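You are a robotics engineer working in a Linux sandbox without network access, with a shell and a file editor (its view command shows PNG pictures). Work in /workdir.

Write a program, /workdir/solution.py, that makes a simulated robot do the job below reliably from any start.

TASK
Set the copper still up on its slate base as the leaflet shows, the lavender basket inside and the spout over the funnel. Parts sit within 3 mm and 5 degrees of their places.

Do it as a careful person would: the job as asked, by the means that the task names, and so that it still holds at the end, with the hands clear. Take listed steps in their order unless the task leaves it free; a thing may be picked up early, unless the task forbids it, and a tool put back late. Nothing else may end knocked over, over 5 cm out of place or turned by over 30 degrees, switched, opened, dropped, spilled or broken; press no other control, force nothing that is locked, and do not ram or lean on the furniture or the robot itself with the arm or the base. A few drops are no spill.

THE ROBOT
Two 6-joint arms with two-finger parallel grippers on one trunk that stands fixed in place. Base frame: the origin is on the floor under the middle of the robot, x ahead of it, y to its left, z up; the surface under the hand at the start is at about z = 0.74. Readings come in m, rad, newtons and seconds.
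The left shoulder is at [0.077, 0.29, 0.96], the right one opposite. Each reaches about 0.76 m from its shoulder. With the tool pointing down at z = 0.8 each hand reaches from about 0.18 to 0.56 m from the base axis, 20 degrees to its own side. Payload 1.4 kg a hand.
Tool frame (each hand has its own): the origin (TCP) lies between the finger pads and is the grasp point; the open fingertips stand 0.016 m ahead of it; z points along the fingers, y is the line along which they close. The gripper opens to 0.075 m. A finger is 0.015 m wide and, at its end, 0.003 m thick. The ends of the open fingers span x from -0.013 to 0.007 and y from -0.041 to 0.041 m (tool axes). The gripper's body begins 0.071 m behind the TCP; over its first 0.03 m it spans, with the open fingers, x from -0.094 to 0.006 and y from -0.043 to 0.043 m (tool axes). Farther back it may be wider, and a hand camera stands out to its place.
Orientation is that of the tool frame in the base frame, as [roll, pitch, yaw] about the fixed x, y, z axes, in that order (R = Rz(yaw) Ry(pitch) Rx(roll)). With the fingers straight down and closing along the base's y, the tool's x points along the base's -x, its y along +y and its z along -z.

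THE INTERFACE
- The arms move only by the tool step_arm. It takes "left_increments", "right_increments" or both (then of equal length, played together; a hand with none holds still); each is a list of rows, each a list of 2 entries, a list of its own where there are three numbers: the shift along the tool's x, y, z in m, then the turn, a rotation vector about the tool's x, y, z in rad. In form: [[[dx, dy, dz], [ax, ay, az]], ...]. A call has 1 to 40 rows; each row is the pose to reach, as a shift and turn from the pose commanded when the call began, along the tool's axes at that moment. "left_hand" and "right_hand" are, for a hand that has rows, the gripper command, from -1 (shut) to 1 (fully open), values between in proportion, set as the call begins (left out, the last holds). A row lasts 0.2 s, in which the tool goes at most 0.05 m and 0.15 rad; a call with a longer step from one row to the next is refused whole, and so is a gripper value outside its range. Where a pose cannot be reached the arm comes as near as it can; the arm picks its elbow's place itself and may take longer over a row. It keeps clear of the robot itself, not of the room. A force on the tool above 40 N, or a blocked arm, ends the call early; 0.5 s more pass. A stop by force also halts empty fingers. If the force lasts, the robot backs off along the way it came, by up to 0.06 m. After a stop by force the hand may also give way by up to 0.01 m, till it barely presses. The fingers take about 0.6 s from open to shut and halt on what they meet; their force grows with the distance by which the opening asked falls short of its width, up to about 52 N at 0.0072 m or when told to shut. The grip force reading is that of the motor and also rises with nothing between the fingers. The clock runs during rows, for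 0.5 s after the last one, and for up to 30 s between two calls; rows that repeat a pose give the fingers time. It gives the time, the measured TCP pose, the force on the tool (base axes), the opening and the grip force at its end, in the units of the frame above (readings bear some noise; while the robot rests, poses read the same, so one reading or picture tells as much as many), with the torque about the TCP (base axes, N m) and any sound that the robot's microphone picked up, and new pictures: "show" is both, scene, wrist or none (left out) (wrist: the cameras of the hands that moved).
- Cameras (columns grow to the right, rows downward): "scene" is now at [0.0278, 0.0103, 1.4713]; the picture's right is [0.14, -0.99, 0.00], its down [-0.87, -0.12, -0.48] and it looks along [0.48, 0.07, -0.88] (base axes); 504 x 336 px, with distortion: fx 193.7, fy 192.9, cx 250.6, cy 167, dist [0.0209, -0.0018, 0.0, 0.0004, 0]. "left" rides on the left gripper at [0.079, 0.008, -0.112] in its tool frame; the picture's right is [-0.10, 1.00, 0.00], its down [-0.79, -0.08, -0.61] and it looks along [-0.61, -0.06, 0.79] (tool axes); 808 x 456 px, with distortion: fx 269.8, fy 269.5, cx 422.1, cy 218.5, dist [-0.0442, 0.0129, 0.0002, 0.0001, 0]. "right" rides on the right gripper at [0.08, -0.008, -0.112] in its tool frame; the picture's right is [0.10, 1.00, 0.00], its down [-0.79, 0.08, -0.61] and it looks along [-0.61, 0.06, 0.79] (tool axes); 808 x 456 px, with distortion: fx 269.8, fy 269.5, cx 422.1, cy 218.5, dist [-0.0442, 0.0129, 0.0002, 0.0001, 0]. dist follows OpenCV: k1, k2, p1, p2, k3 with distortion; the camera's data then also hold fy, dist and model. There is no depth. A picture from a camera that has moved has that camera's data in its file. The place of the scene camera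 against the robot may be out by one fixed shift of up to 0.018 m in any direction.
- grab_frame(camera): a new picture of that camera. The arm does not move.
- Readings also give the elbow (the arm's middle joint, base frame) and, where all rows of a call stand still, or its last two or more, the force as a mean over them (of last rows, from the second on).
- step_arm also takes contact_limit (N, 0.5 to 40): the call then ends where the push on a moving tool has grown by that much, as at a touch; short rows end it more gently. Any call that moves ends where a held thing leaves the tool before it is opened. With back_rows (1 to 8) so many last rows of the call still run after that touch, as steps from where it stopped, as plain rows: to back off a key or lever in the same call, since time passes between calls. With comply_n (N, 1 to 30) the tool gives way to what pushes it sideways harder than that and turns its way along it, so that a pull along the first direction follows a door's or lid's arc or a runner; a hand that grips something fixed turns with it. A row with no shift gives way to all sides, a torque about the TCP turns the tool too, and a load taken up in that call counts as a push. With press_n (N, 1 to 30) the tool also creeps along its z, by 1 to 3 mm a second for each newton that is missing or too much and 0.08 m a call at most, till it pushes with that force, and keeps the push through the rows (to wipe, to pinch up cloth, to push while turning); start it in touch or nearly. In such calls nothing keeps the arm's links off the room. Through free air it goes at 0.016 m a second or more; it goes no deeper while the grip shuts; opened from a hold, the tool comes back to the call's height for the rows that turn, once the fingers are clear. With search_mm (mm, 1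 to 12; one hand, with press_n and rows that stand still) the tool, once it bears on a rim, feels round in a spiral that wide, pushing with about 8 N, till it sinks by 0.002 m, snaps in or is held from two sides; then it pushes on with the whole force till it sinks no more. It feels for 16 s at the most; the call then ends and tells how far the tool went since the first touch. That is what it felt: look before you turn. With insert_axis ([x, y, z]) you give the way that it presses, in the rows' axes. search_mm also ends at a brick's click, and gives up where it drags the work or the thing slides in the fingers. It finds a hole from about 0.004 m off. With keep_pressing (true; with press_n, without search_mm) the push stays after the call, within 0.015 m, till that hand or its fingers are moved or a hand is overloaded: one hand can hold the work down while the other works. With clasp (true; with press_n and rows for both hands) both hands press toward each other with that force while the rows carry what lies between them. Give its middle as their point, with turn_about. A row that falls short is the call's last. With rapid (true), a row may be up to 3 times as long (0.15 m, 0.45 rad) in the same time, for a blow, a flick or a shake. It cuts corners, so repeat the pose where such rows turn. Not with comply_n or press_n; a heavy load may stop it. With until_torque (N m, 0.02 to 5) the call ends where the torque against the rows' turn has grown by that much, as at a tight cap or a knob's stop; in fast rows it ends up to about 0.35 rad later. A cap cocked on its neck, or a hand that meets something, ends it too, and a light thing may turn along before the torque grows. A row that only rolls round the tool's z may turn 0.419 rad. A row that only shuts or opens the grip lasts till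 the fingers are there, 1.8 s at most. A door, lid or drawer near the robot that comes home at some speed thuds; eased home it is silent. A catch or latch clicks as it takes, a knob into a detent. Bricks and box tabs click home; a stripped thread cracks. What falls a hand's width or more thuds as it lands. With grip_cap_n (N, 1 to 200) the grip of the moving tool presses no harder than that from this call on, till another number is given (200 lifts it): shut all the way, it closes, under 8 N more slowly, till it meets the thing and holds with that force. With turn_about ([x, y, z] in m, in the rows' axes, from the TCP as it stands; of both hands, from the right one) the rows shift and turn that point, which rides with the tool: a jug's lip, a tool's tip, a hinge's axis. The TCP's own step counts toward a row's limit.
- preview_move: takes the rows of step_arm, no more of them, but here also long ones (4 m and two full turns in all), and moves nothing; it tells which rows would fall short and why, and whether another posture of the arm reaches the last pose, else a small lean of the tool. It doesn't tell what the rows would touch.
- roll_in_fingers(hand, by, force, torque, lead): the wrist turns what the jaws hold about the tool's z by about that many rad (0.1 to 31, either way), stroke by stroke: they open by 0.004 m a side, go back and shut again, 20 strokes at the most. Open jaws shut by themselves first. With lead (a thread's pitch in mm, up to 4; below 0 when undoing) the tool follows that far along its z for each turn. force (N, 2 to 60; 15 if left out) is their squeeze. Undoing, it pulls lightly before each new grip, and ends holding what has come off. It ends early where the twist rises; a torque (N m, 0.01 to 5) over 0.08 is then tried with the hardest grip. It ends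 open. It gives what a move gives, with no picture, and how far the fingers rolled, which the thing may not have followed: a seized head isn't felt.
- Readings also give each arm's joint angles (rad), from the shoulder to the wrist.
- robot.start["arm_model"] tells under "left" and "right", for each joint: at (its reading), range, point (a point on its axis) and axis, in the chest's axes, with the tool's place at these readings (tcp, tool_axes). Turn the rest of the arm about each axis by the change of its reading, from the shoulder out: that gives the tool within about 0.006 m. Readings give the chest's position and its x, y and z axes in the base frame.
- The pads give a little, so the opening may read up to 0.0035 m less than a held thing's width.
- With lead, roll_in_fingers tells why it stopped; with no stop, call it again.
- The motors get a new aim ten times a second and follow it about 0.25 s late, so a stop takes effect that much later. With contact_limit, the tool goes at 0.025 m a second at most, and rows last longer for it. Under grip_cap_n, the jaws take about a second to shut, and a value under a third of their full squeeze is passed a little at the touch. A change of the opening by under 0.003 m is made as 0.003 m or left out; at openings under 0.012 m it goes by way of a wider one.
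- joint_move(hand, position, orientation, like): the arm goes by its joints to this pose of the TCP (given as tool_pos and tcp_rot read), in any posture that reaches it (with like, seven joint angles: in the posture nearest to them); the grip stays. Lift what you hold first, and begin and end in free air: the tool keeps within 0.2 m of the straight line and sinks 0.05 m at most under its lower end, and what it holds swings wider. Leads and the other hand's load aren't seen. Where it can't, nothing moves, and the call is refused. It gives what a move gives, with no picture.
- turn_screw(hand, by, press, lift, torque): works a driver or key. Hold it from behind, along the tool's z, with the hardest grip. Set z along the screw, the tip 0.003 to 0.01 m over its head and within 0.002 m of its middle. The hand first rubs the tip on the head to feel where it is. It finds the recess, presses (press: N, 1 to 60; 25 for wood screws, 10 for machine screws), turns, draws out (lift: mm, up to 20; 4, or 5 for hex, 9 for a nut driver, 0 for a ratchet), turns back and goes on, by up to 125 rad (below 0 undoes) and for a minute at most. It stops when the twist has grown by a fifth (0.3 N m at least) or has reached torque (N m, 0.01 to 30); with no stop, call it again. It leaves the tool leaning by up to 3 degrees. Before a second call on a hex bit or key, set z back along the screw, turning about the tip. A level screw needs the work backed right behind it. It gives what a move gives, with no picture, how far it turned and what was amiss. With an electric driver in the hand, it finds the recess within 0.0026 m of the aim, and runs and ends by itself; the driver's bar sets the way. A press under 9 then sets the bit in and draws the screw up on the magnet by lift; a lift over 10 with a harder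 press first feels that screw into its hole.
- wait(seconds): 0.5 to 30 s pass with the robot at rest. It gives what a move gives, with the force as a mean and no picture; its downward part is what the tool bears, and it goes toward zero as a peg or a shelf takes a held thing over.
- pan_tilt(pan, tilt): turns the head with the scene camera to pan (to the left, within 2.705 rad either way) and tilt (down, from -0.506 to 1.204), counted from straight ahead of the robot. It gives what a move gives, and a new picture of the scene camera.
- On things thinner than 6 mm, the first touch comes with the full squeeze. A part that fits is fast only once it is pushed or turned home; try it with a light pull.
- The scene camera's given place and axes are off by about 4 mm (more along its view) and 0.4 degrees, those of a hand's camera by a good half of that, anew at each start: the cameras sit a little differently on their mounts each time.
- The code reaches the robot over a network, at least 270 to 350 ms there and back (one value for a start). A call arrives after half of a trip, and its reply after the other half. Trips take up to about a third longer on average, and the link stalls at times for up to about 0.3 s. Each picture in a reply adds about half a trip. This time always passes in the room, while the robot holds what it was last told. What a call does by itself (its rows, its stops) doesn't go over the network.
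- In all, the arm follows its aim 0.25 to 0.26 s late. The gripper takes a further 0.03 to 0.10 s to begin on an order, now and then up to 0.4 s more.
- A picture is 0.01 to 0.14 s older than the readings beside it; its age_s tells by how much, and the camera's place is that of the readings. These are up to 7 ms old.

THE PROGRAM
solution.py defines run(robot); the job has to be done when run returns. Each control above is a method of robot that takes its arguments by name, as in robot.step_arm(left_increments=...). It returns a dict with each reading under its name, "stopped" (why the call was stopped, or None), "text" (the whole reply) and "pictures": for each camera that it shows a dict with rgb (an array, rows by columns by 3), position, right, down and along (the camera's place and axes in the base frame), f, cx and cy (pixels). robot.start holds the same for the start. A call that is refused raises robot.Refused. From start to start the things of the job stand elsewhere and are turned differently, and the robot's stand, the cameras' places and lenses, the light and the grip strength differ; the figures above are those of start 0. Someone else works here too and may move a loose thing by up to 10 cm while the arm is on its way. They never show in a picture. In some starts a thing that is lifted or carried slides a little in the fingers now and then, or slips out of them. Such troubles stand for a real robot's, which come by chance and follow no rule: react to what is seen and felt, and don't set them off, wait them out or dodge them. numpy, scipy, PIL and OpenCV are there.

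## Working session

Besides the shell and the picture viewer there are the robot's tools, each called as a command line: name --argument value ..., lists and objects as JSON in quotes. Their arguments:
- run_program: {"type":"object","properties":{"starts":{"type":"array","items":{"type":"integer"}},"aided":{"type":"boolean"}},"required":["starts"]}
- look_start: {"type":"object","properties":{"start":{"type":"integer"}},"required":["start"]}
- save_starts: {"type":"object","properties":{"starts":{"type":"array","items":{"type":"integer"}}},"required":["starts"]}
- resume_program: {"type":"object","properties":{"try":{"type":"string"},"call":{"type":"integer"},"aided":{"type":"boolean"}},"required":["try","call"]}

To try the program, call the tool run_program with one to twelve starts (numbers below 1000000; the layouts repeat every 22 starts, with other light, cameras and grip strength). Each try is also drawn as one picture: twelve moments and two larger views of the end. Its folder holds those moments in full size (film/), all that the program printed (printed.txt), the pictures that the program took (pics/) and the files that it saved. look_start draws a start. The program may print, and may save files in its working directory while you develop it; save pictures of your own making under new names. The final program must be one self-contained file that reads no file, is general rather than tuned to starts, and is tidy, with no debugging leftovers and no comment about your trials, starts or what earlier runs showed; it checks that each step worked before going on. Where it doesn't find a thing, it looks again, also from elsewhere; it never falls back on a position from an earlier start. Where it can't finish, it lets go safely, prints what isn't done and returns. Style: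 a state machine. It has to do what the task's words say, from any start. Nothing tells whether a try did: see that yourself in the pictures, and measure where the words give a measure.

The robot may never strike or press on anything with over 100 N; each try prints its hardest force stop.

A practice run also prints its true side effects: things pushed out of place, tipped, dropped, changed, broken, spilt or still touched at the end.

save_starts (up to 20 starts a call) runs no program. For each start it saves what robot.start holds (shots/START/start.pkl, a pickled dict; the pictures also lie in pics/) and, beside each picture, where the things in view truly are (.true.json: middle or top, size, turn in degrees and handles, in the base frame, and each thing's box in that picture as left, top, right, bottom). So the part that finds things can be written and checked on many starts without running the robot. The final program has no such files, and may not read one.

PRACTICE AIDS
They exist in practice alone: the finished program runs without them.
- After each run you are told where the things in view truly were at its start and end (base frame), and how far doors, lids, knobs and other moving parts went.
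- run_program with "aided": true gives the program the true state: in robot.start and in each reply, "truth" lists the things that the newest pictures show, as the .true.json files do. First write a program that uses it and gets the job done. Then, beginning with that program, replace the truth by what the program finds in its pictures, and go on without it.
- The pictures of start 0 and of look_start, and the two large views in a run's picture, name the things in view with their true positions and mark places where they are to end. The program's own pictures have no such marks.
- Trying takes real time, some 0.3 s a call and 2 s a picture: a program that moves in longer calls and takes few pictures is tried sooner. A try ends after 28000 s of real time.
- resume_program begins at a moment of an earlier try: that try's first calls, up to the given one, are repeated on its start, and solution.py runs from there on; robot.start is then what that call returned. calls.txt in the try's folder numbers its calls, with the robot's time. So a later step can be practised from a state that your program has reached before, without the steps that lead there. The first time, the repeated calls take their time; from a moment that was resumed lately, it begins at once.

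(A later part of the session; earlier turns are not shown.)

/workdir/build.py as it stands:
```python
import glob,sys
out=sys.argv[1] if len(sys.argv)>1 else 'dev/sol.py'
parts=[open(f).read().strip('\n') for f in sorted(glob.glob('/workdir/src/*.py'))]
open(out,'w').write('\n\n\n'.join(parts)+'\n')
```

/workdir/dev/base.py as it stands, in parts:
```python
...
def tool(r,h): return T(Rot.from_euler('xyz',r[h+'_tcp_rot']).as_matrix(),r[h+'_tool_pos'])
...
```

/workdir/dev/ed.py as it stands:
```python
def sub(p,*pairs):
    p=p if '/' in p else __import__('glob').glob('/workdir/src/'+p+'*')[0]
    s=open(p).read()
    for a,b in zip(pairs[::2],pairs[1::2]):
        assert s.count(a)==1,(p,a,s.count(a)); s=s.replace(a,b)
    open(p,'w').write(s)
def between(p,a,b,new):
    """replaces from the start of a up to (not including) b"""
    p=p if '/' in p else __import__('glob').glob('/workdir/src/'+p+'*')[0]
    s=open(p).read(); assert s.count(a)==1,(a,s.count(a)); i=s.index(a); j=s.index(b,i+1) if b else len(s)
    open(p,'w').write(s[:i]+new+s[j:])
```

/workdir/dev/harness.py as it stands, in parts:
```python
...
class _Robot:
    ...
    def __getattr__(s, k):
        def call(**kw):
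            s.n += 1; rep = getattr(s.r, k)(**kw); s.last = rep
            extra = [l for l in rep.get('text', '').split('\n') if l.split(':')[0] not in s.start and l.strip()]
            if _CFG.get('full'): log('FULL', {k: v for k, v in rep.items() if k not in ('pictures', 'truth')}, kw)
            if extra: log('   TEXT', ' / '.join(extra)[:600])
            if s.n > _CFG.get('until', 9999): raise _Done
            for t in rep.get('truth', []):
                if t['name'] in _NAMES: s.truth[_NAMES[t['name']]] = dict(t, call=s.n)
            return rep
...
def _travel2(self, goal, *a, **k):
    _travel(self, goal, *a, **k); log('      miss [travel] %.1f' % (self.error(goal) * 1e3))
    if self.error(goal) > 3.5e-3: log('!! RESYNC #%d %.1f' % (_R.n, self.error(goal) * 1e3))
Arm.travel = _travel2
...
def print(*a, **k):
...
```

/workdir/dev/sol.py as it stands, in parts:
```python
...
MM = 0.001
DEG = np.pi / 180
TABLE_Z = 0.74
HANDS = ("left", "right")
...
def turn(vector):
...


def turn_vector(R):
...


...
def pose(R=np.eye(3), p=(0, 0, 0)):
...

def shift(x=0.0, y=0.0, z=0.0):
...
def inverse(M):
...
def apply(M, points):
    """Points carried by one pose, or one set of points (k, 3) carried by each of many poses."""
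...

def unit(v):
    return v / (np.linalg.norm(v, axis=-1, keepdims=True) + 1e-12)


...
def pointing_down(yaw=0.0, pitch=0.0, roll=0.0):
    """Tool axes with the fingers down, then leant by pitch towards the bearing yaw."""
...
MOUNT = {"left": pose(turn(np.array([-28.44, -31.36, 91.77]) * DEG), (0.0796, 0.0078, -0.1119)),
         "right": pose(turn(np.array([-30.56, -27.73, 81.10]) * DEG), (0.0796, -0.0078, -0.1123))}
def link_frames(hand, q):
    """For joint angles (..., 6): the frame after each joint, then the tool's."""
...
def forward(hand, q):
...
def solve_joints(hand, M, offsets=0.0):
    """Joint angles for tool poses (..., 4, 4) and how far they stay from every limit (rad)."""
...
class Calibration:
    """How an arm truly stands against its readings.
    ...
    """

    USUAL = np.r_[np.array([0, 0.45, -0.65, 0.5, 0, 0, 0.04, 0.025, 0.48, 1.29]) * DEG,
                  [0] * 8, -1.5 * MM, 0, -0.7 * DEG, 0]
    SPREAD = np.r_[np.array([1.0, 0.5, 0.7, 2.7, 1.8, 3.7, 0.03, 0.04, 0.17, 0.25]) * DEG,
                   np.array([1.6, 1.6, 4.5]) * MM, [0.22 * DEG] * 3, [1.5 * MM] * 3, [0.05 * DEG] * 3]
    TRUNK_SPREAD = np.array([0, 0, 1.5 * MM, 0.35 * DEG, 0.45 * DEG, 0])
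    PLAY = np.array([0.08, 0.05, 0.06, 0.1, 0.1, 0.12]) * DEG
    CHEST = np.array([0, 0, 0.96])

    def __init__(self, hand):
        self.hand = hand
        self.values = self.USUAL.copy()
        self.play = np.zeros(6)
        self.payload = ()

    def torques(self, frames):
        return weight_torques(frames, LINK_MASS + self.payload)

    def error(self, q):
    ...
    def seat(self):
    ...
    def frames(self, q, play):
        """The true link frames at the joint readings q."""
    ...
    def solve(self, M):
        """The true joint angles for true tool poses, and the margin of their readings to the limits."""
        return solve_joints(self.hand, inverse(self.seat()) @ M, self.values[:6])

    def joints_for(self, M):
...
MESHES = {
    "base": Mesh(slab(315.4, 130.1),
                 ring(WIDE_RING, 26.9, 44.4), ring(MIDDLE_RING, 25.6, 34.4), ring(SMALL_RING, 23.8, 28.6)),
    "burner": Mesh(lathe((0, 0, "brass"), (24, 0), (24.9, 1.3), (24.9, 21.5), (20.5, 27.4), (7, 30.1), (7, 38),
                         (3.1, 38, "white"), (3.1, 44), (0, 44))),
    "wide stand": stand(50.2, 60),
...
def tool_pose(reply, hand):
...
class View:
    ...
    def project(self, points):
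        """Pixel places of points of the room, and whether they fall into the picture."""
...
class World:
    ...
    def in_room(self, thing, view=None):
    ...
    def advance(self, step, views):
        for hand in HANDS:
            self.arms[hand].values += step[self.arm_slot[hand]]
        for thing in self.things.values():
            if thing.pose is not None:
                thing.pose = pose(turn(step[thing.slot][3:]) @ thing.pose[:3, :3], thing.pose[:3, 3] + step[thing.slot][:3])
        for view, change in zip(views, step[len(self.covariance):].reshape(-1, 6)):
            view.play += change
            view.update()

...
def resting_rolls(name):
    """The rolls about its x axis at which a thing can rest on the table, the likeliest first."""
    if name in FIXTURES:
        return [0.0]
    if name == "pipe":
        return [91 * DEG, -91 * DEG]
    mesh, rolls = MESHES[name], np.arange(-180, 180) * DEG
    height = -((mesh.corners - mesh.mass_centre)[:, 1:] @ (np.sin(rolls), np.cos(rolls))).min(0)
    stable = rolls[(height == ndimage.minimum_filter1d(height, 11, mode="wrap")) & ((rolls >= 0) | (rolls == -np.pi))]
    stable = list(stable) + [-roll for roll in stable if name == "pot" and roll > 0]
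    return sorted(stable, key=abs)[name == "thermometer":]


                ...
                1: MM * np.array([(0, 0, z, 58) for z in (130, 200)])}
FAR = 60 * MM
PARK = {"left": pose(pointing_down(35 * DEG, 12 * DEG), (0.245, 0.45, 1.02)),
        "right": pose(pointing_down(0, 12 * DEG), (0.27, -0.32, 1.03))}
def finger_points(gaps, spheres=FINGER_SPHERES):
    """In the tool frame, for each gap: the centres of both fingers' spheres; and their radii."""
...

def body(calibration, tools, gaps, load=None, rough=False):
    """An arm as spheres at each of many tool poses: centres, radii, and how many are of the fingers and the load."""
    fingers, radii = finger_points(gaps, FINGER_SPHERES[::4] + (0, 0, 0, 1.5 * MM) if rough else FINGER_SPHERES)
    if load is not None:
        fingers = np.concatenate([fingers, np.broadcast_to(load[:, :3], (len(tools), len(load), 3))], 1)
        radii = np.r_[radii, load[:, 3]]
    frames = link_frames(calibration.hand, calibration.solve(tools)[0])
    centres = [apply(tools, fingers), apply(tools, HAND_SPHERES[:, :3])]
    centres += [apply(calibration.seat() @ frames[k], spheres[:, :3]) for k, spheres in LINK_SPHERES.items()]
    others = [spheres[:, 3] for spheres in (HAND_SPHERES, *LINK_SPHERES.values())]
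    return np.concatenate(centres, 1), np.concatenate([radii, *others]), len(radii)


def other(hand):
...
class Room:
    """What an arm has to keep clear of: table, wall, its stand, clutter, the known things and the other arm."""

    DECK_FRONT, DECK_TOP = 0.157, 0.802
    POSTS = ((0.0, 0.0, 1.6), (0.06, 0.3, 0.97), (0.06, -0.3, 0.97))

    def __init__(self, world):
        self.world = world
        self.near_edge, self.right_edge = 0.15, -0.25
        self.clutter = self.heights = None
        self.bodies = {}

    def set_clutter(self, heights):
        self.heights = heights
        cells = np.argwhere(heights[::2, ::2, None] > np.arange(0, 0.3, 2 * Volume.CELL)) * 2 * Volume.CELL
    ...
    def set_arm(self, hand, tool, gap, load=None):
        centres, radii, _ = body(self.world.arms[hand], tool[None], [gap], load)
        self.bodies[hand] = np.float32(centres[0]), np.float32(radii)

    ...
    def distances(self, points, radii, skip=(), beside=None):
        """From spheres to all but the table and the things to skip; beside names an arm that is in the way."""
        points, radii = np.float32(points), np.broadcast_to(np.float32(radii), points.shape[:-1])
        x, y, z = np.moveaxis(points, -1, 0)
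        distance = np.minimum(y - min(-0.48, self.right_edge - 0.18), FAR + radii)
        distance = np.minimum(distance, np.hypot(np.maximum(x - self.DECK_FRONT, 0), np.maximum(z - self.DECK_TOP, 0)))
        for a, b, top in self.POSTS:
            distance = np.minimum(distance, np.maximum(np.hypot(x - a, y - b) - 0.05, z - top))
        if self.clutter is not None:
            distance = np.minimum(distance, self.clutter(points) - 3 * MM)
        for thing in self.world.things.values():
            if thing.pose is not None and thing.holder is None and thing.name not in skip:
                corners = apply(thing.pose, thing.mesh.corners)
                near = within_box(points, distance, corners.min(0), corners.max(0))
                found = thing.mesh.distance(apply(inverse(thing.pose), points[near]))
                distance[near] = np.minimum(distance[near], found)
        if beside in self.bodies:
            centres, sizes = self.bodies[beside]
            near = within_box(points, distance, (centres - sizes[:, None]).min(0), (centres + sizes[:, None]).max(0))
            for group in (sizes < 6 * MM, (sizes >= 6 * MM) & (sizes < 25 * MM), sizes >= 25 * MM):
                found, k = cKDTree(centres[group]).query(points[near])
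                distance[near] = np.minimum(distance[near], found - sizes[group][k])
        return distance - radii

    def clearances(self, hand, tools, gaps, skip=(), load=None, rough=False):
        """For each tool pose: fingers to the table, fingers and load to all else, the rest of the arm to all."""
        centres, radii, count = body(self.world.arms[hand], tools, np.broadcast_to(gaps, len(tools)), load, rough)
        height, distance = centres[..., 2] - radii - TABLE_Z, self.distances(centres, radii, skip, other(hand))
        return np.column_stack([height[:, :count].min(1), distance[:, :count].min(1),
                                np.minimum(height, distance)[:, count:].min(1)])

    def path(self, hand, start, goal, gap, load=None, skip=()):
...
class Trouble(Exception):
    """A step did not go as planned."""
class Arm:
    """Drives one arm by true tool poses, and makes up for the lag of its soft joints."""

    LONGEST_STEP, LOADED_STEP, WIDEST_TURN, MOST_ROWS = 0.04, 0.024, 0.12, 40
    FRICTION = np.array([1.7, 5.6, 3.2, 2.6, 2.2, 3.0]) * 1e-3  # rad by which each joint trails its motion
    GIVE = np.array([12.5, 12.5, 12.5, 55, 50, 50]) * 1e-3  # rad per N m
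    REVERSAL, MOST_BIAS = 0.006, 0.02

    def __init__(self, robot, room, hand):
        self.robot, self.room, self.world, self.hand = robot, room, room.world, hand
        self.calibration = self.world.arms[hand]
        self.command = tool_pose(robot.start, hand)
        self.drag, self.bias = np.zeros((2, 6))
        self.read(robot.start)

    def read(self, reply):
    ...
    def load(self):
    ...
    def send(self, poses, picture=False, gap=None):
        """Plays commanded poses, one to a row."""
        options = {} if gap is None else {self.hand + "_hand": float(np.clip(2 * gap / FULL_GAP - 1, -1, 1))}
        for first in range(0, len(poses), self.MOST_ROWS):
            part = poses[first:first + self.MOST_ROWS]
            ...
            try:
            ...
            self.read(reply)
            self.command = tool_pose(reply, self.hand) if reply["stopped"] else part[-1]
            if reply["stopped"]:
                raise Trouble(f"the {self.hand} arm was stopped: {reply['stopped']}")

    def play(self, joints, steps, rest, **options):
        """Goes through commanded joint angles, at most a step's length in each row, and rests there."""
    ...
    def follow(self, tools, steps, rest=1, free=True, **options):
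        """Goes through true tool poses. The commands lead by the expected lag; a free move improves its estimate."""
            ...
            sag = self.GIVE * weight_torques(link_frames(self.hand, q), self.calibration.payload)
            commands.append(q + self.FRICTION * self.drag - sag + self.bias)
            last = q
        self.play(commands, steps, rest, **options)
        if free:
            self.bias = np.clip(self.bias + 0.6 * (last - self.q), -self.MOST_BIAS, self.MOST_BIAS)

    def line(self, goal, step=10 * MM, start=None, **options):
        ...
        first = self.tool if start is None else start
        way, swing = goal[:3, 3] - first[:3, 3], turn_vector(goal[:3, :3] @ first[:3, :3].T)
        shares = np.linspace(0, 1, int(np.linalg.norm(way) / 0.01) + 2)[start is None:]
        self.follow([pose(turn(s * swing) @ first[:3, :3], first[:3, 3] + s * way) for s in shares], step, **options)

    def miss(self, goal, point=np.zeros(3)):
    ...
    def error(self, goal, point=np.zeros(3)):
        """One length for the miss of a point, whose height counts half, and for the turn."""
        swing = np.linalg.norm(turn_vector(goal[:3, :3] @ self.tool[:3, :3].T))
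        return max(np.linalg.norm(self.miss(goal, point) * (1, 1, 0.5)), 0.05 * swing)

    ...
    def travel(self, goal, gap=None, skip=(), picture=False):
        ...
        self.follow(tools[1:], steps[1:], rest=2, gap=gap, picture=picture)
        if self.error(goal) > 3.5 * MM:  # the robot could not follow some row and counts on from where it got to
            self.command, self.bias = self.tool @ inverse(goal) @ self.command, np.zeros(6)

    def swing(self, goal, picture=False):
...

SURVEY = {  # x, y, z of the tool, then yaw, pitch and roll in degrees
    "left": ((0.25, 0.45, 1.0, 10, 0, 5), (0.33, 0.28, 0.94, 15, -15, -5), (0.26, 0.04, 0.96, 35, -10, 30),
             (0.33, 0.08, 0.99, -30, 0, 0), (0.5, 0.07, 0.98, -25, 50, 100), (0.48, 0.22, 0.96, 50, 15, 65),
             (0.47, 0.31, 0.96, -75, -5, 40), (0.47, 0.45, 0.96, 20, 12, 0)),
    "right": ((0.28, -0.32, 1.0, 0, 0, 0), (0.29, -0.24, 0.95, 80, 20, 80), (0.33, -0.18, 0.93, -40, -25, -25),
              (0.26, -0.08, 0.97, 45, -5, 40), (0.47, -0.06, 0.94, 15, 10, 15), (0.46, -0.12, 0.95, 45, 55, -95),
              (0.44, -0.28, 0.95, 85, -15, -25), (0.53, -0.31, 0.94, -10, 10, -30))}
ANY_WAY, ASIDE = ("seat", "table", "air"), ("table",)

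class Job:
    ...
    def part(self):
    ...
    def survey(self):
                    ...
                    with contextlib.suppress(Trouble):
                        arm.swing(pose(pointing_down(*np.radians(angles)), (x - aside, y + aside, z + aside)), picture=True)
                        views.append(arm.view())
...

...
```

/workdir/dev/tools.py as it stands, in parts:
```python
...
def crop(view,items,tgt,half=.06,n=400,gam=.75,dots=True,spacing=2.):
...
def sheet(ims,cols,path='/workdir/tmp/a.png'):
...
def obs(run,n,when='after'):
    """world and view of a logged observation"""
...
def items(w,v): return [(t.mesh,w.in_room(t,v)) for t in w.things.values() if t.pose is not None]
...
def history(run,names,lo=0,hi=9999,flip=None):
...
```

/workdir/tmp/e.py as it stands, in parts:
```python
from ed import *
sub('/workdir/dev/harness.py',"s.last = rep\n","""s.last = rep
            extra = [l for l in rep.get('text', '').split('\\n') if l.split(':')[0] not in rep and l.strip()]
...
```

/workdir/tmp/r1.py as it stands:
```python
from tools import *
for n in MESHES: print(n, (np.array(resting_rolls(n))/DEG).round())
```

```bash
cd /workdir && cp -r src tmp/src_v13 && cat > tmp/e1.py <<'E'
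from ed import *
sub('00','''def unit(v):''','''def offset(A, B):
    """The shift and the turn vector, in the room's axes, that take the pose A to the pose B."""
    return np.r_[B[:3, 3] - A[:3, 3], turn_vector(B[:3, :3] @ A[:3, :3].T)]


def nudged(M, by):
    return pose(turn(by[3:]) @ M[:3, :3], M[:3, 3] + by[:3])


def unit(v):''')
sub('10','''        """The true joint angles for true tool poses, and the margin of their readings to the limits."""
        return solve_joints(self.hand, inverse(self.seat()) @ M, self.values[:6])
''','''        """The true joint angles for true tool poses, and their margin to the readings' limits and the joints' stops."""
        M, offsets = inverse(self.seat()) @ M, self.values[:6]
        q, margin = solve_joints(self.hand, M, offsets)
        zeroed = forward(self.hand, self.ZEROED_AT)[:3, 3] - forward(self.hand, self.ZEROED_AT + offsets)[:3, 3]
        return q, np.minimum(margin, solve_joints(self.hand, shift(*zeroed) @ M)[1] + self.STOP_BEYOND)
''','''    CHEST = np.array([0, 0, 0.96])
''','''    CHEST = np.array([0, 0, 0.96])
    ZEROED_AT = np.array([0, 0.25, 1.6, np.pi - 1.85, 0, 0])  # the posture in which the tool's place reads true
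    STOP_BEYOND = 0.03
''')
sub('40','''                thing.pose = pose(turn(step[thing.slot][3:]) @ thing.pose[:3, :3], thing.pose[:3, 3] + step[thing.slot][:3])''',
'''                thing.pose = nudged(thing.pose, step[thing.slot])''')
sub('50','''    mesh, rolls = MESHES[name], np.arange(-180, 180) * DEG
    height = -((mesh.corners - mesh.mass_centre)[:, 1:] @ (np.sin(rolls), np.cos(rolls))).min(0)
    stable = rolls[(height == ndimage.minimum_filter1d(height, 11, mode="wrap")) & ((rolls >= 0) | (rolls == -np.pi))]
    stable = list(stable) + [-roll for roll in stable if name == "pot" and roll > 0]
    return sorted(stable, key=abs)[name == "thermometer":]
''','''    mesh, rolls = MESHES[name], np.arange(181 if name == "funnel" else 150) * DEG
    height = -((mesh.corners - mesh.mass_centre)[:, 1:] @ (np.sin(rolls), np.cos(rolls))).min(0)
    stable = rolls[(height == ndimage.minimum_filter1d(height, 11)) & (rolls != 149 * DEG)]
    stable = list(stable) + [-roll for roll in stable if name == "pot" and roll > 0]
    return sorted(stable, key=abs)[name == "thermometer":]
''')
sub('60','''FAR = 60 * MM
''','''GUARDED_FINGER = MM * np.array([(3, 1, 11, 10), (-6, -3, -10, 21), (-21, -7, -30, 30), (0, 10, -37, 15), (0, 19, -57, 14),
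                                (-43, -4, -58, 36), (-84, 13, -61, 19)])
GUARDED_HAND = MM * np.array([(-14, 19, -77, 29), (-75, 24, -82, 25), (87, 0, -119, 22), (-45, 0, -172, 37)])
FAR = 60 * MM
''','''def body(calibration, tools, gaps, load=None, rough=False):
    """An arm as spheres at each of many tool poses: centres, radii, and how many are of the fingers and the load."""
''','''def trunk_distance(points):
    """From points to the robot's deck, mast and shoulders."""
    x, y, z = np.moveaxis(points, -1, 0)
    deck = np.hypot(np.maximum(x - 0.1566, 0), np.maximum(z - 0.855, 0))
    shoulder = np.hypot(np.hypot(x - 0.06, np.abs(y) - 0.3), np.maximum(z - 0.978, 0)) - 0.055
    return np.minimum(np.minimum(deck, shoulder), np.hypot(x, y) - 0.05)


def guard_clearances(calibration, q, gaps):
    """For true joint angles: how far the robot, which goes by its readings, is from refusing to come nearer to itself."""
    tools = forward(calibration.hand, q - calibration.values[:6])
    spheres = finger_points(gaps, GUARDED_FINGER), finger_points(0.0, GUARDED_HAND)
    return np.min([(trunk_distance(apply(tools, centres)) - radii).min(1) for centres, radii in spheres], 0)


def body(calibration, tools, q, gaps, load=None, rough=False):
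    """An arm as spheres at each of many tool poses: centres, radii, and how many are of the fingers and the load."""
''','''link_frames(calibration.hand, calibration.solve(tools)[0])''','''link_frames(calibration.hand, q)''',
'''    DECK_FRONT, DECK_TOP = 0.157, 0.802
    POSTS = ((0.0, 0.0, 1.6), (0.06, 0.3, 0.97), (0.06, -0.3, 0.97))

''','','''        centres, radii, _ = body(self.world.arms[hand], tool[None], [gap], load)
''','''        calibration = self.world.arms[hand]
        centres, radii, _ = body(calibration, tool[None], calibration.solve(tool[None])[0], [gap], load)
''','''        x, y, z = np.moveaxis(points, -1, 0)
        distance = np.minimum(y - min(-0.48, self.right_edge - 0.18), FAR + radii)
        distance = np.minimum(distance, np.hypot(np.maximum(x - self.DECK_FRONT, 0), np.maximum(z - self.DECK_TOP, 0)))
        for a, b, top in self.POSTS:
            distance = np.minimum(distance, np.maximum(np.hypot(x - a, y - b) - 0.05, z - top))
''','''        wall = points[..., 1] - min(-0.48, self.right_edge - 0.18)
        distance = np.minimum(np.minimum(wall, trunk_distance(points)), FAR + radii)
''','''        centres, radii, count = body(self.world.arms[hand], tools, np.broadcast_to(gaps, len(tools)), load, rough)
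        height, distance = centres[..., 2] - radii - TABLE_Z, self.distances(centres, radii, skip, other(hand))
        return np.column_stack([height[:, :count].min(1), distance[:, :count].min(1),
                                np.minimum(height, distance)[:, count:].min(1)])
''','''        calibration, gaps = self.world.arms[hand], np.broadcast_to(gaps, len(tools))
        q = calibration.solve(tools)[0]
        centres, radii, count = body(calibration, tools, q, gaps, load, rough)
        height, distance = centres[..., 2] - radii - TABLE_Z, self.distances(centres, radii, skip, other(hand))
        rest = np.minimum(np.minimum(height, distance)[:, count:].min(1), guard_clearances(calibration, q, gaps) + MM)
        return np.column_stack([height[:, :count].min(1), distance[:, :count].min(1), rest])
''')
sub('70','''    REVERSAL, MOST_BIAS = 0.006, 0.02
''','''    REVERSAL, MOST_BIAS = 0.006, np.repeat([8 * MM, 0.03], 3)
''','''            self.command = tool_pose(reply, self.hand) if reply["stopped"] else part[-1]
            if reply["stopped"]:
                raise Trouble(f"the {self.hand} arm was stopped: {reply['stopped']}")
''','''            halt = reply["stopped"] or next((reply[key] for key in reply if "out of reach" in key), None)
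            self.command = tool_pose(reply, self.hand) if halt else part[-1]
            if halt:
                self.drag, self.bias = np.zeros((2, 6))
                raise Trouble(f"the {self.hand} arm was halted: {halt}")
''','''            commands.append(q + self.FRICTION * self.drag - sag + self.bias)
''','''            commands.append(nudged(forward(self.hand, q + self.FRICTION * self.drag - sag), self.bias))
''','''        self.play(commands, steps, rest, **options)
        if free:
            self.bias = np.clip(self.bias + 0.6 * (last - self.q), -self.MOST_BIAS, self.MOST_BIAS)
''','''        self.play(solve_joints(self.hand, np.array(commands))[0], steps, rest, **options)
        if free:
            miss = offset(forward(self.hand, self.q), forward(self.hand, last))
            self.bias = np.clip(self.bias + 0.6 * miss, -self.MOST_BIAS, self.MOST_BIAS)
''','''        way, swing = goal[:3, 3] - first[:3, 3], turn_vector(goal[:3, :3] @ first[:3, :3].T)
        shares = np.linspace(0, 1, int(np.linalg.norm(way) / 0.01) + 2)[start is None:]
        self.follow([pose(turn(s * swing) @ first[:3, :3], first[:3, 3] + s * way) for s in shares], step, **options)
''','''        way = offset(first, goal)
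        shares = np.linspace(0, 1, int(np.linalg.norm(way[:3]) / 0.01) + 2)[start is None:]
        self.follow([nudged(first, share * way) for share in shares], step, **options)
''','''        swing = np.linalg.norm(turn_vector(goal[:3, :3] @ self.tool[:3, :3].T))
''','''        swing = np.linalg.norm(offset(self.tool, goal)[3:])
''','''        if self.error(goal) > 3.5 * MM:  # the robot could not follow some row and counts on from where it got to
            self.command, self.bias = self.tool @ inverse(goal) @ self.command, np.zeros(6)
''','')
sub('dev/harness.py','''if l.split(':')[0] not in s.start and l.strip()]''','''if l.split(':')[0] not in s.start and l.strip() and 'mean' not in l and 'allow a turn' not in l]''',"'!! RESYNC #","'   FAR #")
E
./py tmp/e1.py && python build.py && ./py tmp/r1.py && cat > tmp/s1.py <<'E'
from tools import *
for h in HANDS:
    for aside in (0,.03):
      for s in list(SURVEY[h])+[None]:
        M=PARK[h] if s is None else pose(pointing_down(*np.radians(s[3:])),(s[0]-aside,s[1]+aside,s[2]+aside)); q,m=solve_joints(h,M); out=[]
        for d3 in (0,.06,.12):
            c=Calibration(h); c.values[3]=d3; out.append(c.solve(c.frames(q,0)[-1])[1])
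        print(h,s,q,np.array(out), (guard_clearances(Calibration(h),q[None],[.075])*1e3).round())
E
./py tmp/s1.py
```

```text
base [0.]
burner [  0.  90. 136.]
wide stand [ 0. 90.]
boiler [  0. 125.]
basket [  0.  82. 135.]
dome [  0.  77. 124.]
flask [  0.  90. 113.]
funnel [  0.  59. 180.]
tall stand [ 0. 90.]
pot [   0.   49.  -49.   90.  -90.  140. -140.]
pipe [ 91. -91.]
thermometer [95.]
block [0.]
left (0.25, 0.45, 1.0, 10, 0, 5) [0.58 0.03 1.71 1.4  0.   0.49] [0.14 0.12 0.07] [147.]
left (0.33, 0.28, 0.94, 15, -15, -5) [ 0.02  0.39  1.59  1.41  0.06 -0.32] [0.12 0.09 0.01] [161.]
left (0.26, 0.04, 0.96, 35, -10, 30) [-0.73  0.35  1.53  1.3   0.17 -0.82] [0.23 0.2  0.13] [121.]
left (0.33, 0.08, 0.99, -30, 0, 0) [-0.67  0.48  1.19  1.47 -0.   -0.14] [ 0.06  0.02 -0.05] [185.]
left (0.5, 0.07, 0.98, -25, 50, 100) [-0.62  0.22  1.95  0.11 -0.14  1.63] [0.43 0.43 0.43] [239.]
left (0.48, 0.22, 0.96, 50, 15, 65) [-0.28  0.73  0.92  1.39 -0.24 -0.01] [ 0.15  0.08 -0.04] [261.]
left (0.47, 0.31, 0.96, -75, -5, 40) [-0.11  0.5   1.28  1.38 -0.08  1.9 ] [0.15 0.11 0.02] [261.]
left (0.47, 0.45, 0.96, 20, 12, 0) [0.35 0.65 1.03 1.26 0.   0.  ] [0.28 0.22 0.12] [259.]
left None [ 0.68 -0.14  1.78  1.29  0.01  0.07] [0.24 0.23 0.19] [111.]
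left (0.25, 0.45, 1.0, 10, 0, 5) [0.73 0.02 1.6  1.52 0.   0.65] [ 0.02  0.   -0.05] [152.]
left (0.33, 0.28, 0.94, 15, -15, -5) [ 0.11  0.27  1.63  1.5   0.04 -0.23] [ 0.04  0.01 -0.05] [152.]
left (0.26, 0.04, 0.96, 35, -10, 30) [-0.72  0.18  1.62  1.38  0.17 -0.81] [0.16 0.13 0.07] [105.]
left (0.33, 0.08, 0.99, -30, 0, 0) [-0.65  0.32  1.3   1.53 -0.   -0.13] [ 0.01 -0.02 -0.09] [186.]
left (0.5, 0.07, 0.98, -25, 50, 100) [-0.59  0.03  2.04  0.2  -0.12  1.64] [0.42 0.42 0.41] [229.]
left (0.48, 0.22, 0.96, 50, 15, 65) [-0.23  0.55  1.09  1.39 -0.23  0.05] [0.15 0.1  0.01] [236.]
left (0.47, 0.31, 0.96, -75, -5, 40) [-0.04  0.37  1.36  1.44 -0.08  1.97] [ 0.09  0.06 -0.01] [234.]
left (0.47, 0.45, 0.96, 20, 12, 0) [0.44 0.59 1.   1.34 0.02 0.09] [0.19 0.14 0.04] [252.]
left None [ 0.68 -0.14  1.78  1.29  0.01  0.07] [0.24 0.23 0.19] [111.]
right (0.28, -0.32, 1.0, 0, 0, 0) [-0.08 -0.03  1.77  1.4  -0.   -0.08] [0.14 0.12 0.08] [116.]
right (0.29, -0.24, 0.95, 80, 20, 80) [ 0.01 -0.04  2.01  1.1  -0.34  0.03] [0.44 0.42 0.37] [79.]
right (0.33, -0.18, 0.93, -40, -25, -25) [ 0.18  0.49  1.55  1.39 -0.33  0.39] [0.15 0.11 0.03] [156.]
right (0.26, -0.08, 0.97, 45, -5, 40) [0.74 0.31 1.53 1.4  0.   0.66] [0.14 0.11 0.05] [125.]
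right (0.47, -0.06, 0.94, 15, 10, 15) [0.5  0.9  0.66 1.4  0.04 0.5 ] [ 0.13  0.01 -0.27] [258.]
right (0.46, -0.12, 0.95, 45, 55, -95) [ 0.4   0.01  2.37 -0.17 -0.32 -1.89] [0.17 0.17 0.17] [185.]
right (0.44, -0.28, 0.95, 85, -15, -25) [ 0.27  0.46  1.43  1.34  0.24 -1.64] [0.2  0.16 0.09] [231.]
right (0.53, -0.31, 0.94, -10, 10, -30) [ 0.02  0.88  0.71  1.38  0.03 -0.33] [ 0.15  0.04 -0.27] [299.]
right None [-0.09 -0.24  1.82  1.35 -0.02 -0.09] [0.18 0.17 0.14] [103.]
right (0.28, -0.32, 1.0, 0, 0, 0) [ 0.04 -0.13  1.74  1.52  0.    0.04] [ 0.01 -0.   -0.04] [121.]
right (0.29, -0.24, 0.95, 80, 20, 80) [ 0.14 -0.17  2.01  1.19 -0.33  0.16] [0.35 0.34 0.29] [81.]
right (0.33, -0.18, 0.93, -40, -25, -25) [ 0.28  0.37  1.6   1.43 -0.36  0.5 ] [0.11 0.07 0.  ] [143.]
right (0.26, -0.08, 0.97, 45, -5, 40) [ 0.87  0.31  1.4   1.52 -0.01  0.78] [ 0.02 -0.01 -0.07] [86.]
right (0.47, -0.06, 0.94, 15, 10, 15) [0.59 0.9  0.55 1.53 0.06 0.58] [ 0.   -0.23 -0.3 ] [259.]
right (0.46, -0.12, 0.95, 45, 55, -95) [ 0.54 -0.11  2.36 -0.05 -0.2  -1.8 ] [0.26 0.26 0.25] [174.]
right (0.44, -0.28, 0.95, 85, -15, -25) [ 0.37  0.39  1.42  1.45  0.23 -1.53] [ 0.09  0.06 -0.01] [226.]
right (0.53, -0.31, 0.94, -10, 10, -30) [ 0.09  0.73  0.86  1.39  0.05 -0.26] [ 0.15  0.07 -0.08] [275.]
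right None [-0.09 -0.24  1.82  1.35 -0.02 -0.09] [0.18 0.17 0.14] [103.]
```

```bash
cd /workdir && cat > tmp/s2.py <<'E'
from tools import *
rng=np.random.default_rng(0)
def marg(h,s):
    M=pose(pointing_down(*np.radians(s[3:])),s[:3]); q,m=solve_joints(h,M); c=Calibration(h); c.values[3]=.115
    return min(m,c.solve(c.frames(q,0)[-1])[1]),M
for h in HANDS:
    for s in SURVEY[h]:
        s=np.array(s,float); m0,M0=marg(h,s); best=(9,s)
        if m0<.04:
            for k in range(1500):
                t=s+np.round(rng.normal(0,1.3,6))*(.01,.01,.01,5,5,5)
                if t[2]<.93: continue
                m,M=marg(h,t)
                if m>.04:
                    o=offset(M0@MOUNT[h],M@MOUNT[h]); c=np.linalg.norm(o*(1,1,1,.25,.25,.25))
                    if c<best[0]: best=(c,t)
        t=best[1]; print(h,s,'->',t,'%.3f'%best[0],'%.2f'%marg(h,t)[0],'%.2f'%marg(h,t+(-.03,.03,0,0,0,0))[0])
E
./py tmp/s2.py
```

```text
left [ 0.25  0.45  1.   10.    0.    5.  ] -> [ 0.25  0.45  1.   10.    0.    5.  ] 9.000 0.08 0.08
left [  0.33   0.28   0.94  15.   -15.    -5.  ] -> [  0.32   0.28   0.94  20.   -15.     0.  ] 0.013 0.05 0.08
left [  0.26   0.04   0.96  35.   -10.    30.  ] -> [  0.26   0.04   0.96  35.   -10.    30.  ] 9.000 0.14 0.19
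left [  0.33   0.08   0.99 -30.     0.     0.  ] -> [  0.33   0.08   0.97 -30.     0.     0.  ] 0.020 0.04 0.13
left [  0.5    0.07   0.98 -25.    50.   100.  ] -> [  0.5    0.07   0.98 -25.    50.   100.  ] 9.000 0.43 0.42
left [ 0.48  0.22  0.96 50.   15.   65.  ] -> [ 0.47  0.22  0.95 50.   15.   65.  ] 0.014 0.08 0.22
left [  0.47   0.31   0.96 -75.    -5.    40.  ] -> [  0.48   0.31   0.95 -85.    -5.    30.  ] 0.013 0.07 0.09
left [ 0.47  0.45  0.96 20.   12.    0.  ] -> [ 0.47  0.45  0.96 20.   12.    0.  ] 9.000 0.13 0.20
right [ 0.28 -0.32  1.    0.    0.    0.  ] -> [ 0.28 -0.32  1.    0.    0.    0.  ] 9.000 0.08 0.08
right [ 0.29 -0.24  0.95 80.   20.   80.  ] -> [ 0.29 -0.24  0.95 80.   20.   80.  ] 9.000 0.38 0.42
right [  0.33  -0.18   0.93 -40.   -25.   -25.  ] -> [  0.32  -0.18   0.93 -40.   -25.   -25.  ] 0.010 0.06 0.14
right [ 0.26 -0.08  0.97 45.   -5.   40.  ] -> [ 0.26 -0.08  0.97 45.   -5.   40.  ] 9.000 0.06 0.06
right [ 0.47 -0.06  0.94 15.   10.   15.  ] -> [ 0.46 -0.08  0.94 15.   10.   15.  ] 0.022 0.05 0.13
right [  0.46  -0.12   0.95  45.    55.   -95.  ] -> [  0.46  -0.12   0.95  45.    55.   -95.  ] 9.000 0.17 0.26
right [  0.44  -0.28   0.95  85.   -15.   -25.  ] -> [  0.44  -0.28   0.95  85.   -15.   -25.  ] 9.000 0.09 0.11
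right [  0.53  -0.31   0.94 -10.    10.   -30.  ] -> [  0.51  -0.31   0.94 -10.    10.   -30.  ] 0.020 0.07 0.21
```

```bash
cd /workdir && cat > tmp/e2.py <<'E'
from ed import *
between('80','SURVEY = {','ANY_WAY, ASIDE','''SURVEY = {  # x, y, z of the tool, then yaw, pitch and roll in degrees
    "left": ((0.25, 0.45, 1.0, 10, 0, 5), (0.32, 0.28, 0.94, 20, -15, 0), (0.26, 0.04, 0.96, 35, -10, 30),
             (0.33, 0.08, 0.97, -30, 0, 0), (0.5, 0.07, 0.98, -25, 50, 100), (0.47, 0.22, 0.95, 50, 15, 65),
             (0.48, 0.31, 0.95, -85, -5, 30), (0.47, 0.45, 0.96, 20, 12, 0)),
    "right": ((0.28, -0.32, 1.0, 0, 0, 0), (0.29, -0.24, 0.95, 80, 20, 80), (0.32, -0.18, 0.93, -40, -25, -25),
              (0.26, -0.08, 0.97, 45, -5, 40), (0.46, -0.08, 0.94, 15, 10, 15), (0.46, -0.12, 0.95, 45, 55, -95),
              (0.44, -0.28, 0.95, 85, -15, -25), (0.51, -0.31, 0.94, -10, 10, -30))}
''')
sub('80','(x - aside, y + aside, z + aside)','(x - aside, y + aside, z)')
E
./py tmp/e2.py; python build.py; cat dev/surveytest.py; ls tmp/*.py | wc -l; ls tmp/map*; ls runs
```

```text
from tools import *
def offline_job():
    j=Job.__new__(Job); j.world=World(); j.things=j.world.things; j.room=Room(j.world); j.planner=Planner(j.world,j.room); j.arms={}; j.missing={}; return j
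def test(key):
    j=offline_job(); w=j.world
    if key.isdigit(): n=int(key); V=survey(n,w); T=alltruth(n)
    else: n=int(key.split('start')[1]); V=run_views(key,w); T=truth(n)
    t0=time.time(); ok=locate_base(w,V); t1=time.time(); j.map_table(V); t2=time.time()
    R=rel_truth(T); B=inverse(w.things['base'].pose); s=''
    for k,t in w.things.items():
        if t.pose is None: s+=' MISSING %s'%k
        elif k in R:
            e=(apply(B,t.centre())*1e3-R[k][0])
            if np.linalg.norm(e)>5: s+=' %s %s'%(k,e.round())
    print(key,ok,'%.0f+%.0fs'%(t1-t0,t2-t1),s,flush=True)
    pickle.dump(dict(world=w.snapshot(),edges=(j.room.near_edge,j.room.right_edge),H=j.room.heights,plays=[v.play for v in V]),open(f'/workdir/tmp/map{n}.pkl','wb'))
def mapped(n):
    j=offline_job(); d=pickle.load(open(f'/workdir/tmp/map{n}.pkl','rb')); j.world.restore(d['world']); j.room.near_edge,j.room.right_edge=d['edges']; j.room.set_clutter(d['H'])
    for h in HANDS: j.room.set_arm(h,PARK[h],0.07); j.world.tools[h]=PARK[h]
    return j
if __name__=='__main__':
    for k in sys.argv[1:]: test(k)
50
tmp/map0.pkl
tmp/map1.pkl
tmp/map11.pkl
tmp/map13.pkl
tmp/map15.pkl
tmp/map17.pkl
tmp/map19.pkl
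tmp/map2.pkl
tmp/map21.pkl
tmp/map3.pkl
tmp/map31.pkl
tmp/map4.pkl
tmp/map6.pkl
tmp/map8.pkl
002_start1
004_start3
005_start3
006_start3
007_start13
007_start4
008_start0
008_start11
008_start15
008_start17
008_start19
008_start2
008_start21
008_start31
008_start6
008_start8
009_start9
010_start9
011_start9
012_start0
012_start1
012_start2
012_start3
013_start1
013_start11
013_start13
013_start17
013_start2
013_start21
013_start3
013_start6
014_start1
015_start1
016_start1
017_start1
017_start6
018_start11
019_start11
019_start6
020_start18
```

```bash
cd /workdir && cat lg; grep -v "^   #\|^      miss" runs/013_start17/log.txt | grep -n "" | sed -n '/thermometer/,$p' | cut -c1-200 | head -70
```

```text
#!/bin/bash
# ./lg RUN [from to] : condensed log
f=/workdir/runs/$1/log.txt
if [ -z "$2" ]; then grep -v "rows\|miss \[" $f | grep -v "^PLAN\|^GRASP\|^LIFT\|^CARRY\|^LOWER\|^RELEASE\|^CHECK\|^RECOVER" | sed 's/ play.*missing//; s/ \[\] / /; s/ real [0-9]*//; s/ t=[0-9]*//; s/ [0-9.]*s$//' | awk '/^APPROACH/{printf "\n"} {gsub(/^ +/,""); gsub(/OBS /,""); gsub(/APPROACH /,""); printf "%s; ",$0}'; echo
else awk -v a=$2 -v b=$3 '{if(match($0,/#[0-9]+/)) n=substr($0,RSTART+1,RLENGTH-1)+0} n>=a&&n<=b' $f | sed 's/ play.*missing//; s/lag(mrad)//; s/ real [0-9]*//; s/  */ /g' | awk '/^ miss/{printf "%s",$0; next} {printf "\n%s",$0}' | cut -c1-190; echo; fi
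154:PLAN thermometer #174 t=469 real 633 
155:APPROACH thermometer #174 t=469 real 633 left seat cost 5.7 lean 15/80
156:   OBS #175 pipe 0.91/23 d1.3|therm 0.82/49 d0.2 play [-0.2 -0.4  0.2  1.   1.   0.2] missing [] 0.4s
157:   OBS #176 therm 0.51/61 d0.2 play [-1.4 -0.4  0.1  0.5  1.2  0.7] missing ['thermometer'] 0.5s
158:!! thermometer: things are not as they were
159:RECOVER thermometer #176 t=478 real 643 
160:PLAN thermometer #178 t=481 real 645 
161:!! RESYNC #179 14.2
162:   OBS #179  play [-0.5  0.2  0.3 -0.1  0.1  0.1] missing ['thermometer'] 0.4s
163:   OBS #180  play [ 1.1  0.1  0.1  0.2 -0.4 -1.3] missing ['thermometer'] 0.2s
164:APPROACH thermometer #180 t=491 real 657 left seat cost 5.7 lean 15/80
165:   OBS #181 therm 0.80/51 d0.1 play [ 0.3 -0.  -0.   0.9  0.   0.5] missing [] 0.5s
166:   OBS #182 therm 0.66/58 d9.1 play [-1.4 -0.1  0.2 -0.2  0.9  0.5] missing [] 0.4s
167:!! thermometer: things are not as they were
168:RECOVER thermometer #182 t=502 real 668 
169:PLAN thermometer #184 t=505 real 670 
170:APPROACH thermometer #184 t=505 real 670 left seat cost 1.5 lean 17/70
171:!! RESYNC #185 15.8
172:   OBS #185 therm 0.90/39 d7.6 play [ 0.4 -0.  -0.  -0.6  0.4  0.1] missing [] 0.5s
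173:!! thermometer: things are not as they were
174:RECOVER thermometer #185 t=507 real 673 
175:PLAN thermometer #187 t=510 real 675 
176:APPROACH thermometer #187 t=510 real 676 left seat cost 1.2 lean 3/70
177:   OBS #188 therm 0.81/47 d0.4 play [ 0.3 -0.2  0.   0.2 -0.7 -0.5] missing [] 0.4s
178:   OBS #189 therm 0.85/59 d0.3 play [-0.9 -0.3 -0.2  0.4  0.2  0.1] missing [] 0.7s
179:GRASP thermometer #189 t=515 real 682 
180:LIFT thermometer #192 t=520 real 687 
181:CARRY thermometer #193 t=521 real 689 
182:   OBS #194 therm 0.40/15 d3.2 play [ 0.7 -0.3 -0.4 -0.7  0.1 -0.4] missing [] 1.3s
183:LOWER thermometer #194 t=526 real 699 
184:!! thermometer: it stays 13 mm above its seat
185:RECOVER thermometer #199 t=535 real 718 
186:CARRY thermometer #201 t=537 real 727 
187:   OBS #202 therm 0.33/15 d0.2 play [ 0.7 -0.  -0.2 -0.7  0.3 -0.2] missing [] 0.4s
188:LOWER thermometer #202 t=539 real 730 
189:!! thermometer: it stays 11 mm above its seat
190:RECOVER thermometer #208 t=548 real 750 
191:CARRY thermometer #210 t=550 real 758 
192:   OBS #211 therm 0.44/16 d0.2 play [ 0.5  0.   0.2 -0.1 -0.1  0.2] missing [] 0.4s
193:LOWER thermometer #211 t=552 real 761 
194:!! thermometer: it stays 11 mm above its seat
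195:RECOVER thermometer #218 t=562 real 781 
196:CARRY thermometer #220 t=565 real 786 
197:   OBS #221 therm 0.47/15 d0.2 play [ 0.6 -0.1 -0.1 -0.2  0.2 -0.3] missing [] 0.4s
198:LOWER thermometer #221 t=567 real 789 
199:!! thermometer: it stays 11 mm above its seat
200:RECOVER thermometer #225 t=573 real 803 
201:CARRY thermometer #227 t=576 real 809 
202:   OBS #228  play [ 0.1  0.1  0.2  0.1 -0.2  0.5] missing [] 0.5s
203:LOWER thermometer #228 t=577 real 812 
204:!! thermometer: it stays 11 mm above its seat
205:RECOVER thermometer #236 t=589 real 833 
206:CARRY thermometer #238 t=592 real 838 
207:   OBS #239 therm 0.53/15 d0.2 play [ 0.5  0.1  0.  -0.1  0.3 -0.3] missing [] 0.4s
208:LOWER thermometer #239 t=593 real 841 
209:!! thermometer: the left arm was stopped: stopped in row 3 (left hand): the held thing left the tool; the commanded pose is now the measured one
210:RECOVER thermometer #243 t=600 real 853 
211:PLAN thermometer #245 t=602 real 854 
212:   OBS #246  play [ 0.9 -0.1  0.3  0.5 -0.9  0.1] missing ['thermometer'] 0.4s
213:   OBS #247  play [ 1.5  0.7  0.4 -0.7 -0.4  0.5] missing ['thermometer'] 0.4s
214:APPROACH thermometer #247 t=614 real 865 right seat cost 2.6 lean 46/90
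215:   OBS #249 therm 0.76/58 d16.7 play [ 0.  -0.4  0.2 -0.7  0.1  0.5] missing [] 0.6s
216:!! thermometer: things are not as they were
217:RECOVER thermometer #249 t=626 real 874 
218:PLAN thermometer #251 t=629 real 876 
219:APPROACH thermometer #251 t=629 real 876 left seat cost 3.3 lean 5/90
220:   OBS #253 therm 0.90/62 d0.9 play [ 1.7 -0.1  0.4 -0.3  0.3  0.4] missing [] 1.1s
221:   OBS #254 therm 0.85/82 d0.2 play [ 1.3 -0.  -0.  -0.2  0.5  0.1] missing [] 0.5s
222:GRASP thermometer #254 t=640 real 887 
223:!! thermometer: the fingers met something
```

```bash
cd /workdir && cat > tmp/v1.py <<'E'
from tools import *
history('013_start17',['thermometer','pipe'],170,260)
ims=[]
for n in (175,176,182,189,194,202):
    w,v=obs('013_start17',n); t=w.things['thermometer']
    ims.append(crop(v,items(w,v),apply(w.in_room(t,v),t.mesh.centre),.055,380,dots=True,spacing=3))
sheet(ims,3)
E
./py tmp/v1.py
```

```text
172 r  | therm true [ -55.3 -178.2    9. ] yaw 33 tilt 96 err [ 0.2 -1.3  0.2] | pipe true [-22.    0.8 216. ] yaw -1 tilt 0 err [-5.7 -0.5 -3.4] 0.9
174 l  | therm true [ -55.3 -178.2    9. ] yaw 33 tilt 96 err [ 0.2 -1.3  0.1] | pipe true [-22.    0.8 216. ] yaw -1 tilt 0 err [-1.2 -0.8  0.5] 0.7
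175 l  | therm true [ -55.3 -178.2    9. ] yaw 33 tilt 96 err [ 0.3 -1.4  0.1] | pipe true [-22.    0.8 216. ] yaw -1 tilt 0 err [-0.  -1.4  1. ] 0.6
176 l  | therm true [ -55.3 -178.2    9. ] yaw 33 tilt 96 err [ 0.2 -1.5 -0. ] | pipe true [-22.    0.8 216. ] yaw -1 tilt 0 err [ 0.  -1.6  1. ] 0.6
179 l  | pipe true [-22.    0.8 216. ] yaw -1 tilt 0 err [-0.1 -1.5  1. ] 0.6
180 l  | pipe true [-22.    0.8 216. ] yaw -1 tilt 0 err [-0.1 -1.5  1. ] 0.6
181 l  | therm true [ -55.3 -178.2    9. ] yaw 33 tilt 96 err [-0.3 -1.9  0.5] | pipe true [-22.    0.8 216. ] yaw -1 tilt 0 err [-0.1 -1.6  0.9] 0.6
182 l  | therm true [ -55.3 -178.2    9. ] yaw 33 tilt 96 err [6.4 2.4 5. ] | pipe true [-22.    0.8 216. ] yaw -1 tilt 0 err [-0.1 -1.7  0.9] 0.6
185 l  | therm true [ -55.3 -178.2    9. ] yaw 33 tilt 96 err [-0.1 -1.1  3.2] | pipe true [-22.    0.8 216. ] yaw -1 tilt 0 err [-0.  -1.5  1. ] 0.6
188 l  | therm true [ -55.3 -178.2    9. ] yaw 33 tilt 96 err [-0.1 -1.4  3. ] | pipe true [-22.    0.8 216. ] yaw -1 tilt 0 err [-0.2 -1.2  1.1] 0.6
189 l  | therm true [ -55.3 -178.2    9. ] yaw 33 tilt 96 err [-0.2 -1.5  3.3] | pipe true [-22.    0.8 216. ] yaw -1 tilt 0 err [-0.3 -1.2  1. ] 0.6
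194 l  | therm* true [-91.    2.2 297. ] yaw 100 tilt 23 err [-1.2 -1.6  2.5] | pipe true [-22.    0.8 216. ] yaw -1 tilt 0 err [-0.3 -0.9  0.8] 0.5
202 l  | therm* true [-92.    1.2 296. ] yaw 100 tilt 25 err [-1.1 -1.6  2.3] | pipe true [-21.    1.7 216. ] yaw -1 tilt 0 err [-1.4 -1.8  0.9] 0.5
211 l  | therm* true [-93.    1.2 297. ] yaw 99 tilt 25 err [-0.8 -1.8  2.3] | pipe true [-21.    1.7 216. ] yaw -1 tilt 0 err [-1.5 -1.6  0.9] 0.5
221 l  | therm* true [-94.    1.3 297. ] yaw 99 tilt 26 err [ 0.  -2.   2.3] | pipe true [-21.    1.7 216. ] yaw -1 tilt 0 err [-1.5 -1.7  0.9] 0.5
228 l  | therm* true [-93.    2.2 295. ] yaw 99 tilt 27 err [-0.7 -2.4  3. ] | pipe true [-21.    1.7 216. ] yaw -1 tilt 0 err [-1.4 -1.5  1. ] 0.4
239 l  | therm* true [-93.9   3.3 296. ] yaw 99 tilt 27 err [-0.5 -2.5  3.4] | pipe true [-21.    1.7 216. ] yaw -1 tilt 0 err [-1.4 -1.5  1. ] 0.4
246 l  | pipe true [-21.    0.7 216. ] yaw -1 tilt 0 err [-1.  -0.7  1. ] 0.3
247 l  | pipe true [-21.    0.7 216. ] yaw -1 tilt 0 err [-1.1 -0.9  1.1] 0.2
249 r  | therm true [ -47.6 -160.4    9. ] yaw -40 tilt 96 err [ 0.  -0.3  0.5] | pipe true [-21.    0.7 216. ] yaw -1 tilt 0 err [-1.  -0.7  1.1] 0.2
253 l  | therm true [ -47.6 -160.4    9. ] yaw -40 tilt 96 err [ 0.4 -1.1  0.6] | pipe true [-21.    0.7 216. ] yaw -1 tilt 0 err [-0.8 -0.6  1.1] 0.2
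254 l  | therm true [ -47.6 -160.4    9. ] yaw -40 tilt 96 err [ 0.5 -1.   0.6] | pipe true [-21.    0.7 216. ] yaw -1 tilt 0 err [-0.8 -0.7  1.1] 0.2
```

View /workdir/tmp/a.png

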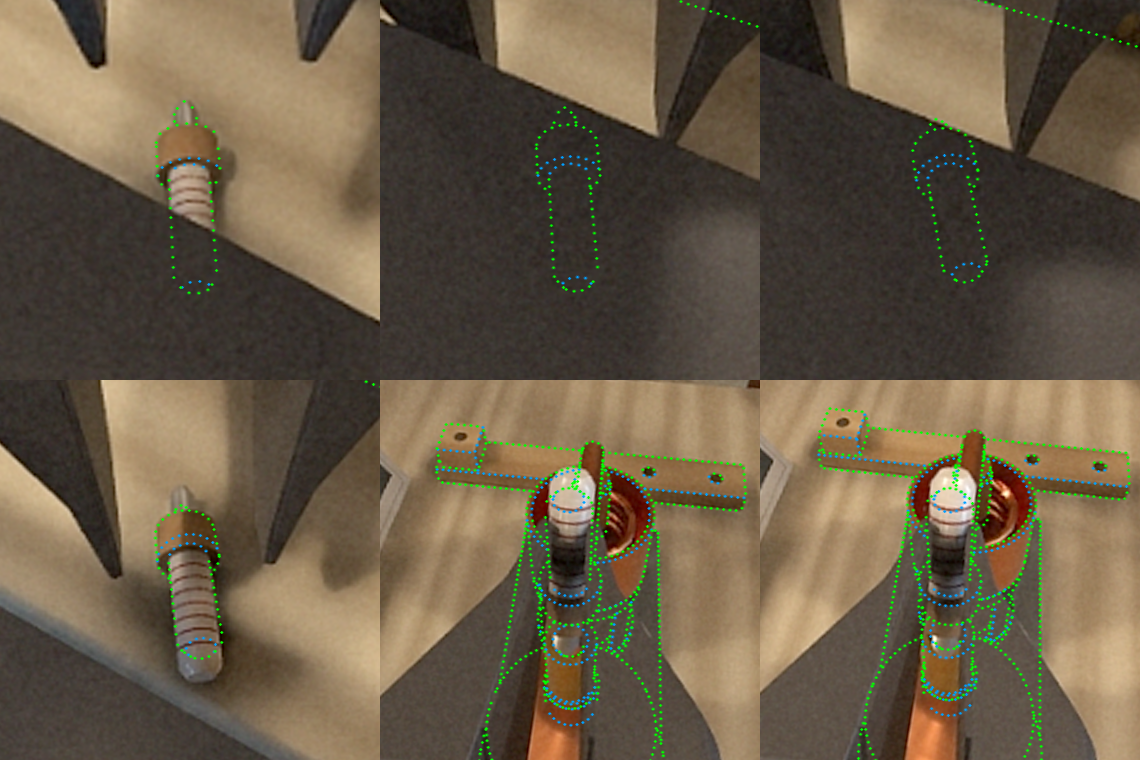

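```bash
cd /workdir && cat > tmp/v2.py <<'E'
from tools import *
ims=[]
for n in (175,176,189,188):
    w,v=obs('013_start17',n); im=((v.rgb/255.)**.6*255).astype(np.uint8); print(v.eye)
    for (x,z),c in (((.1566,.855),(0,255,0)),((.1566,.80),(255,0,0)),((.1566,.83),(0,0,255))):
        P=apply(v.calibration.seat(),np.c_[np.full(200,x),np.linspace(-.45,.45,200),np.full(200,z)]); uv,ok=v.project(P)
        for a in uv[ok]: cv2.circle(im,tuple(a.round().astype(int)),1,c,-1)
    ims.append(cv2.resize(im,None,fx=.75,fy=.75,interpolation=cv2.INTER_AREA))
sheet(ims,2)
E
./py tmp/v2.py
```

```text
[ 0.1  -0.02  0.95]
[ 0.11 -0.01  0.9 ]
[0.14 0.01 0.91]
[0.14 0.01 0.98]
```

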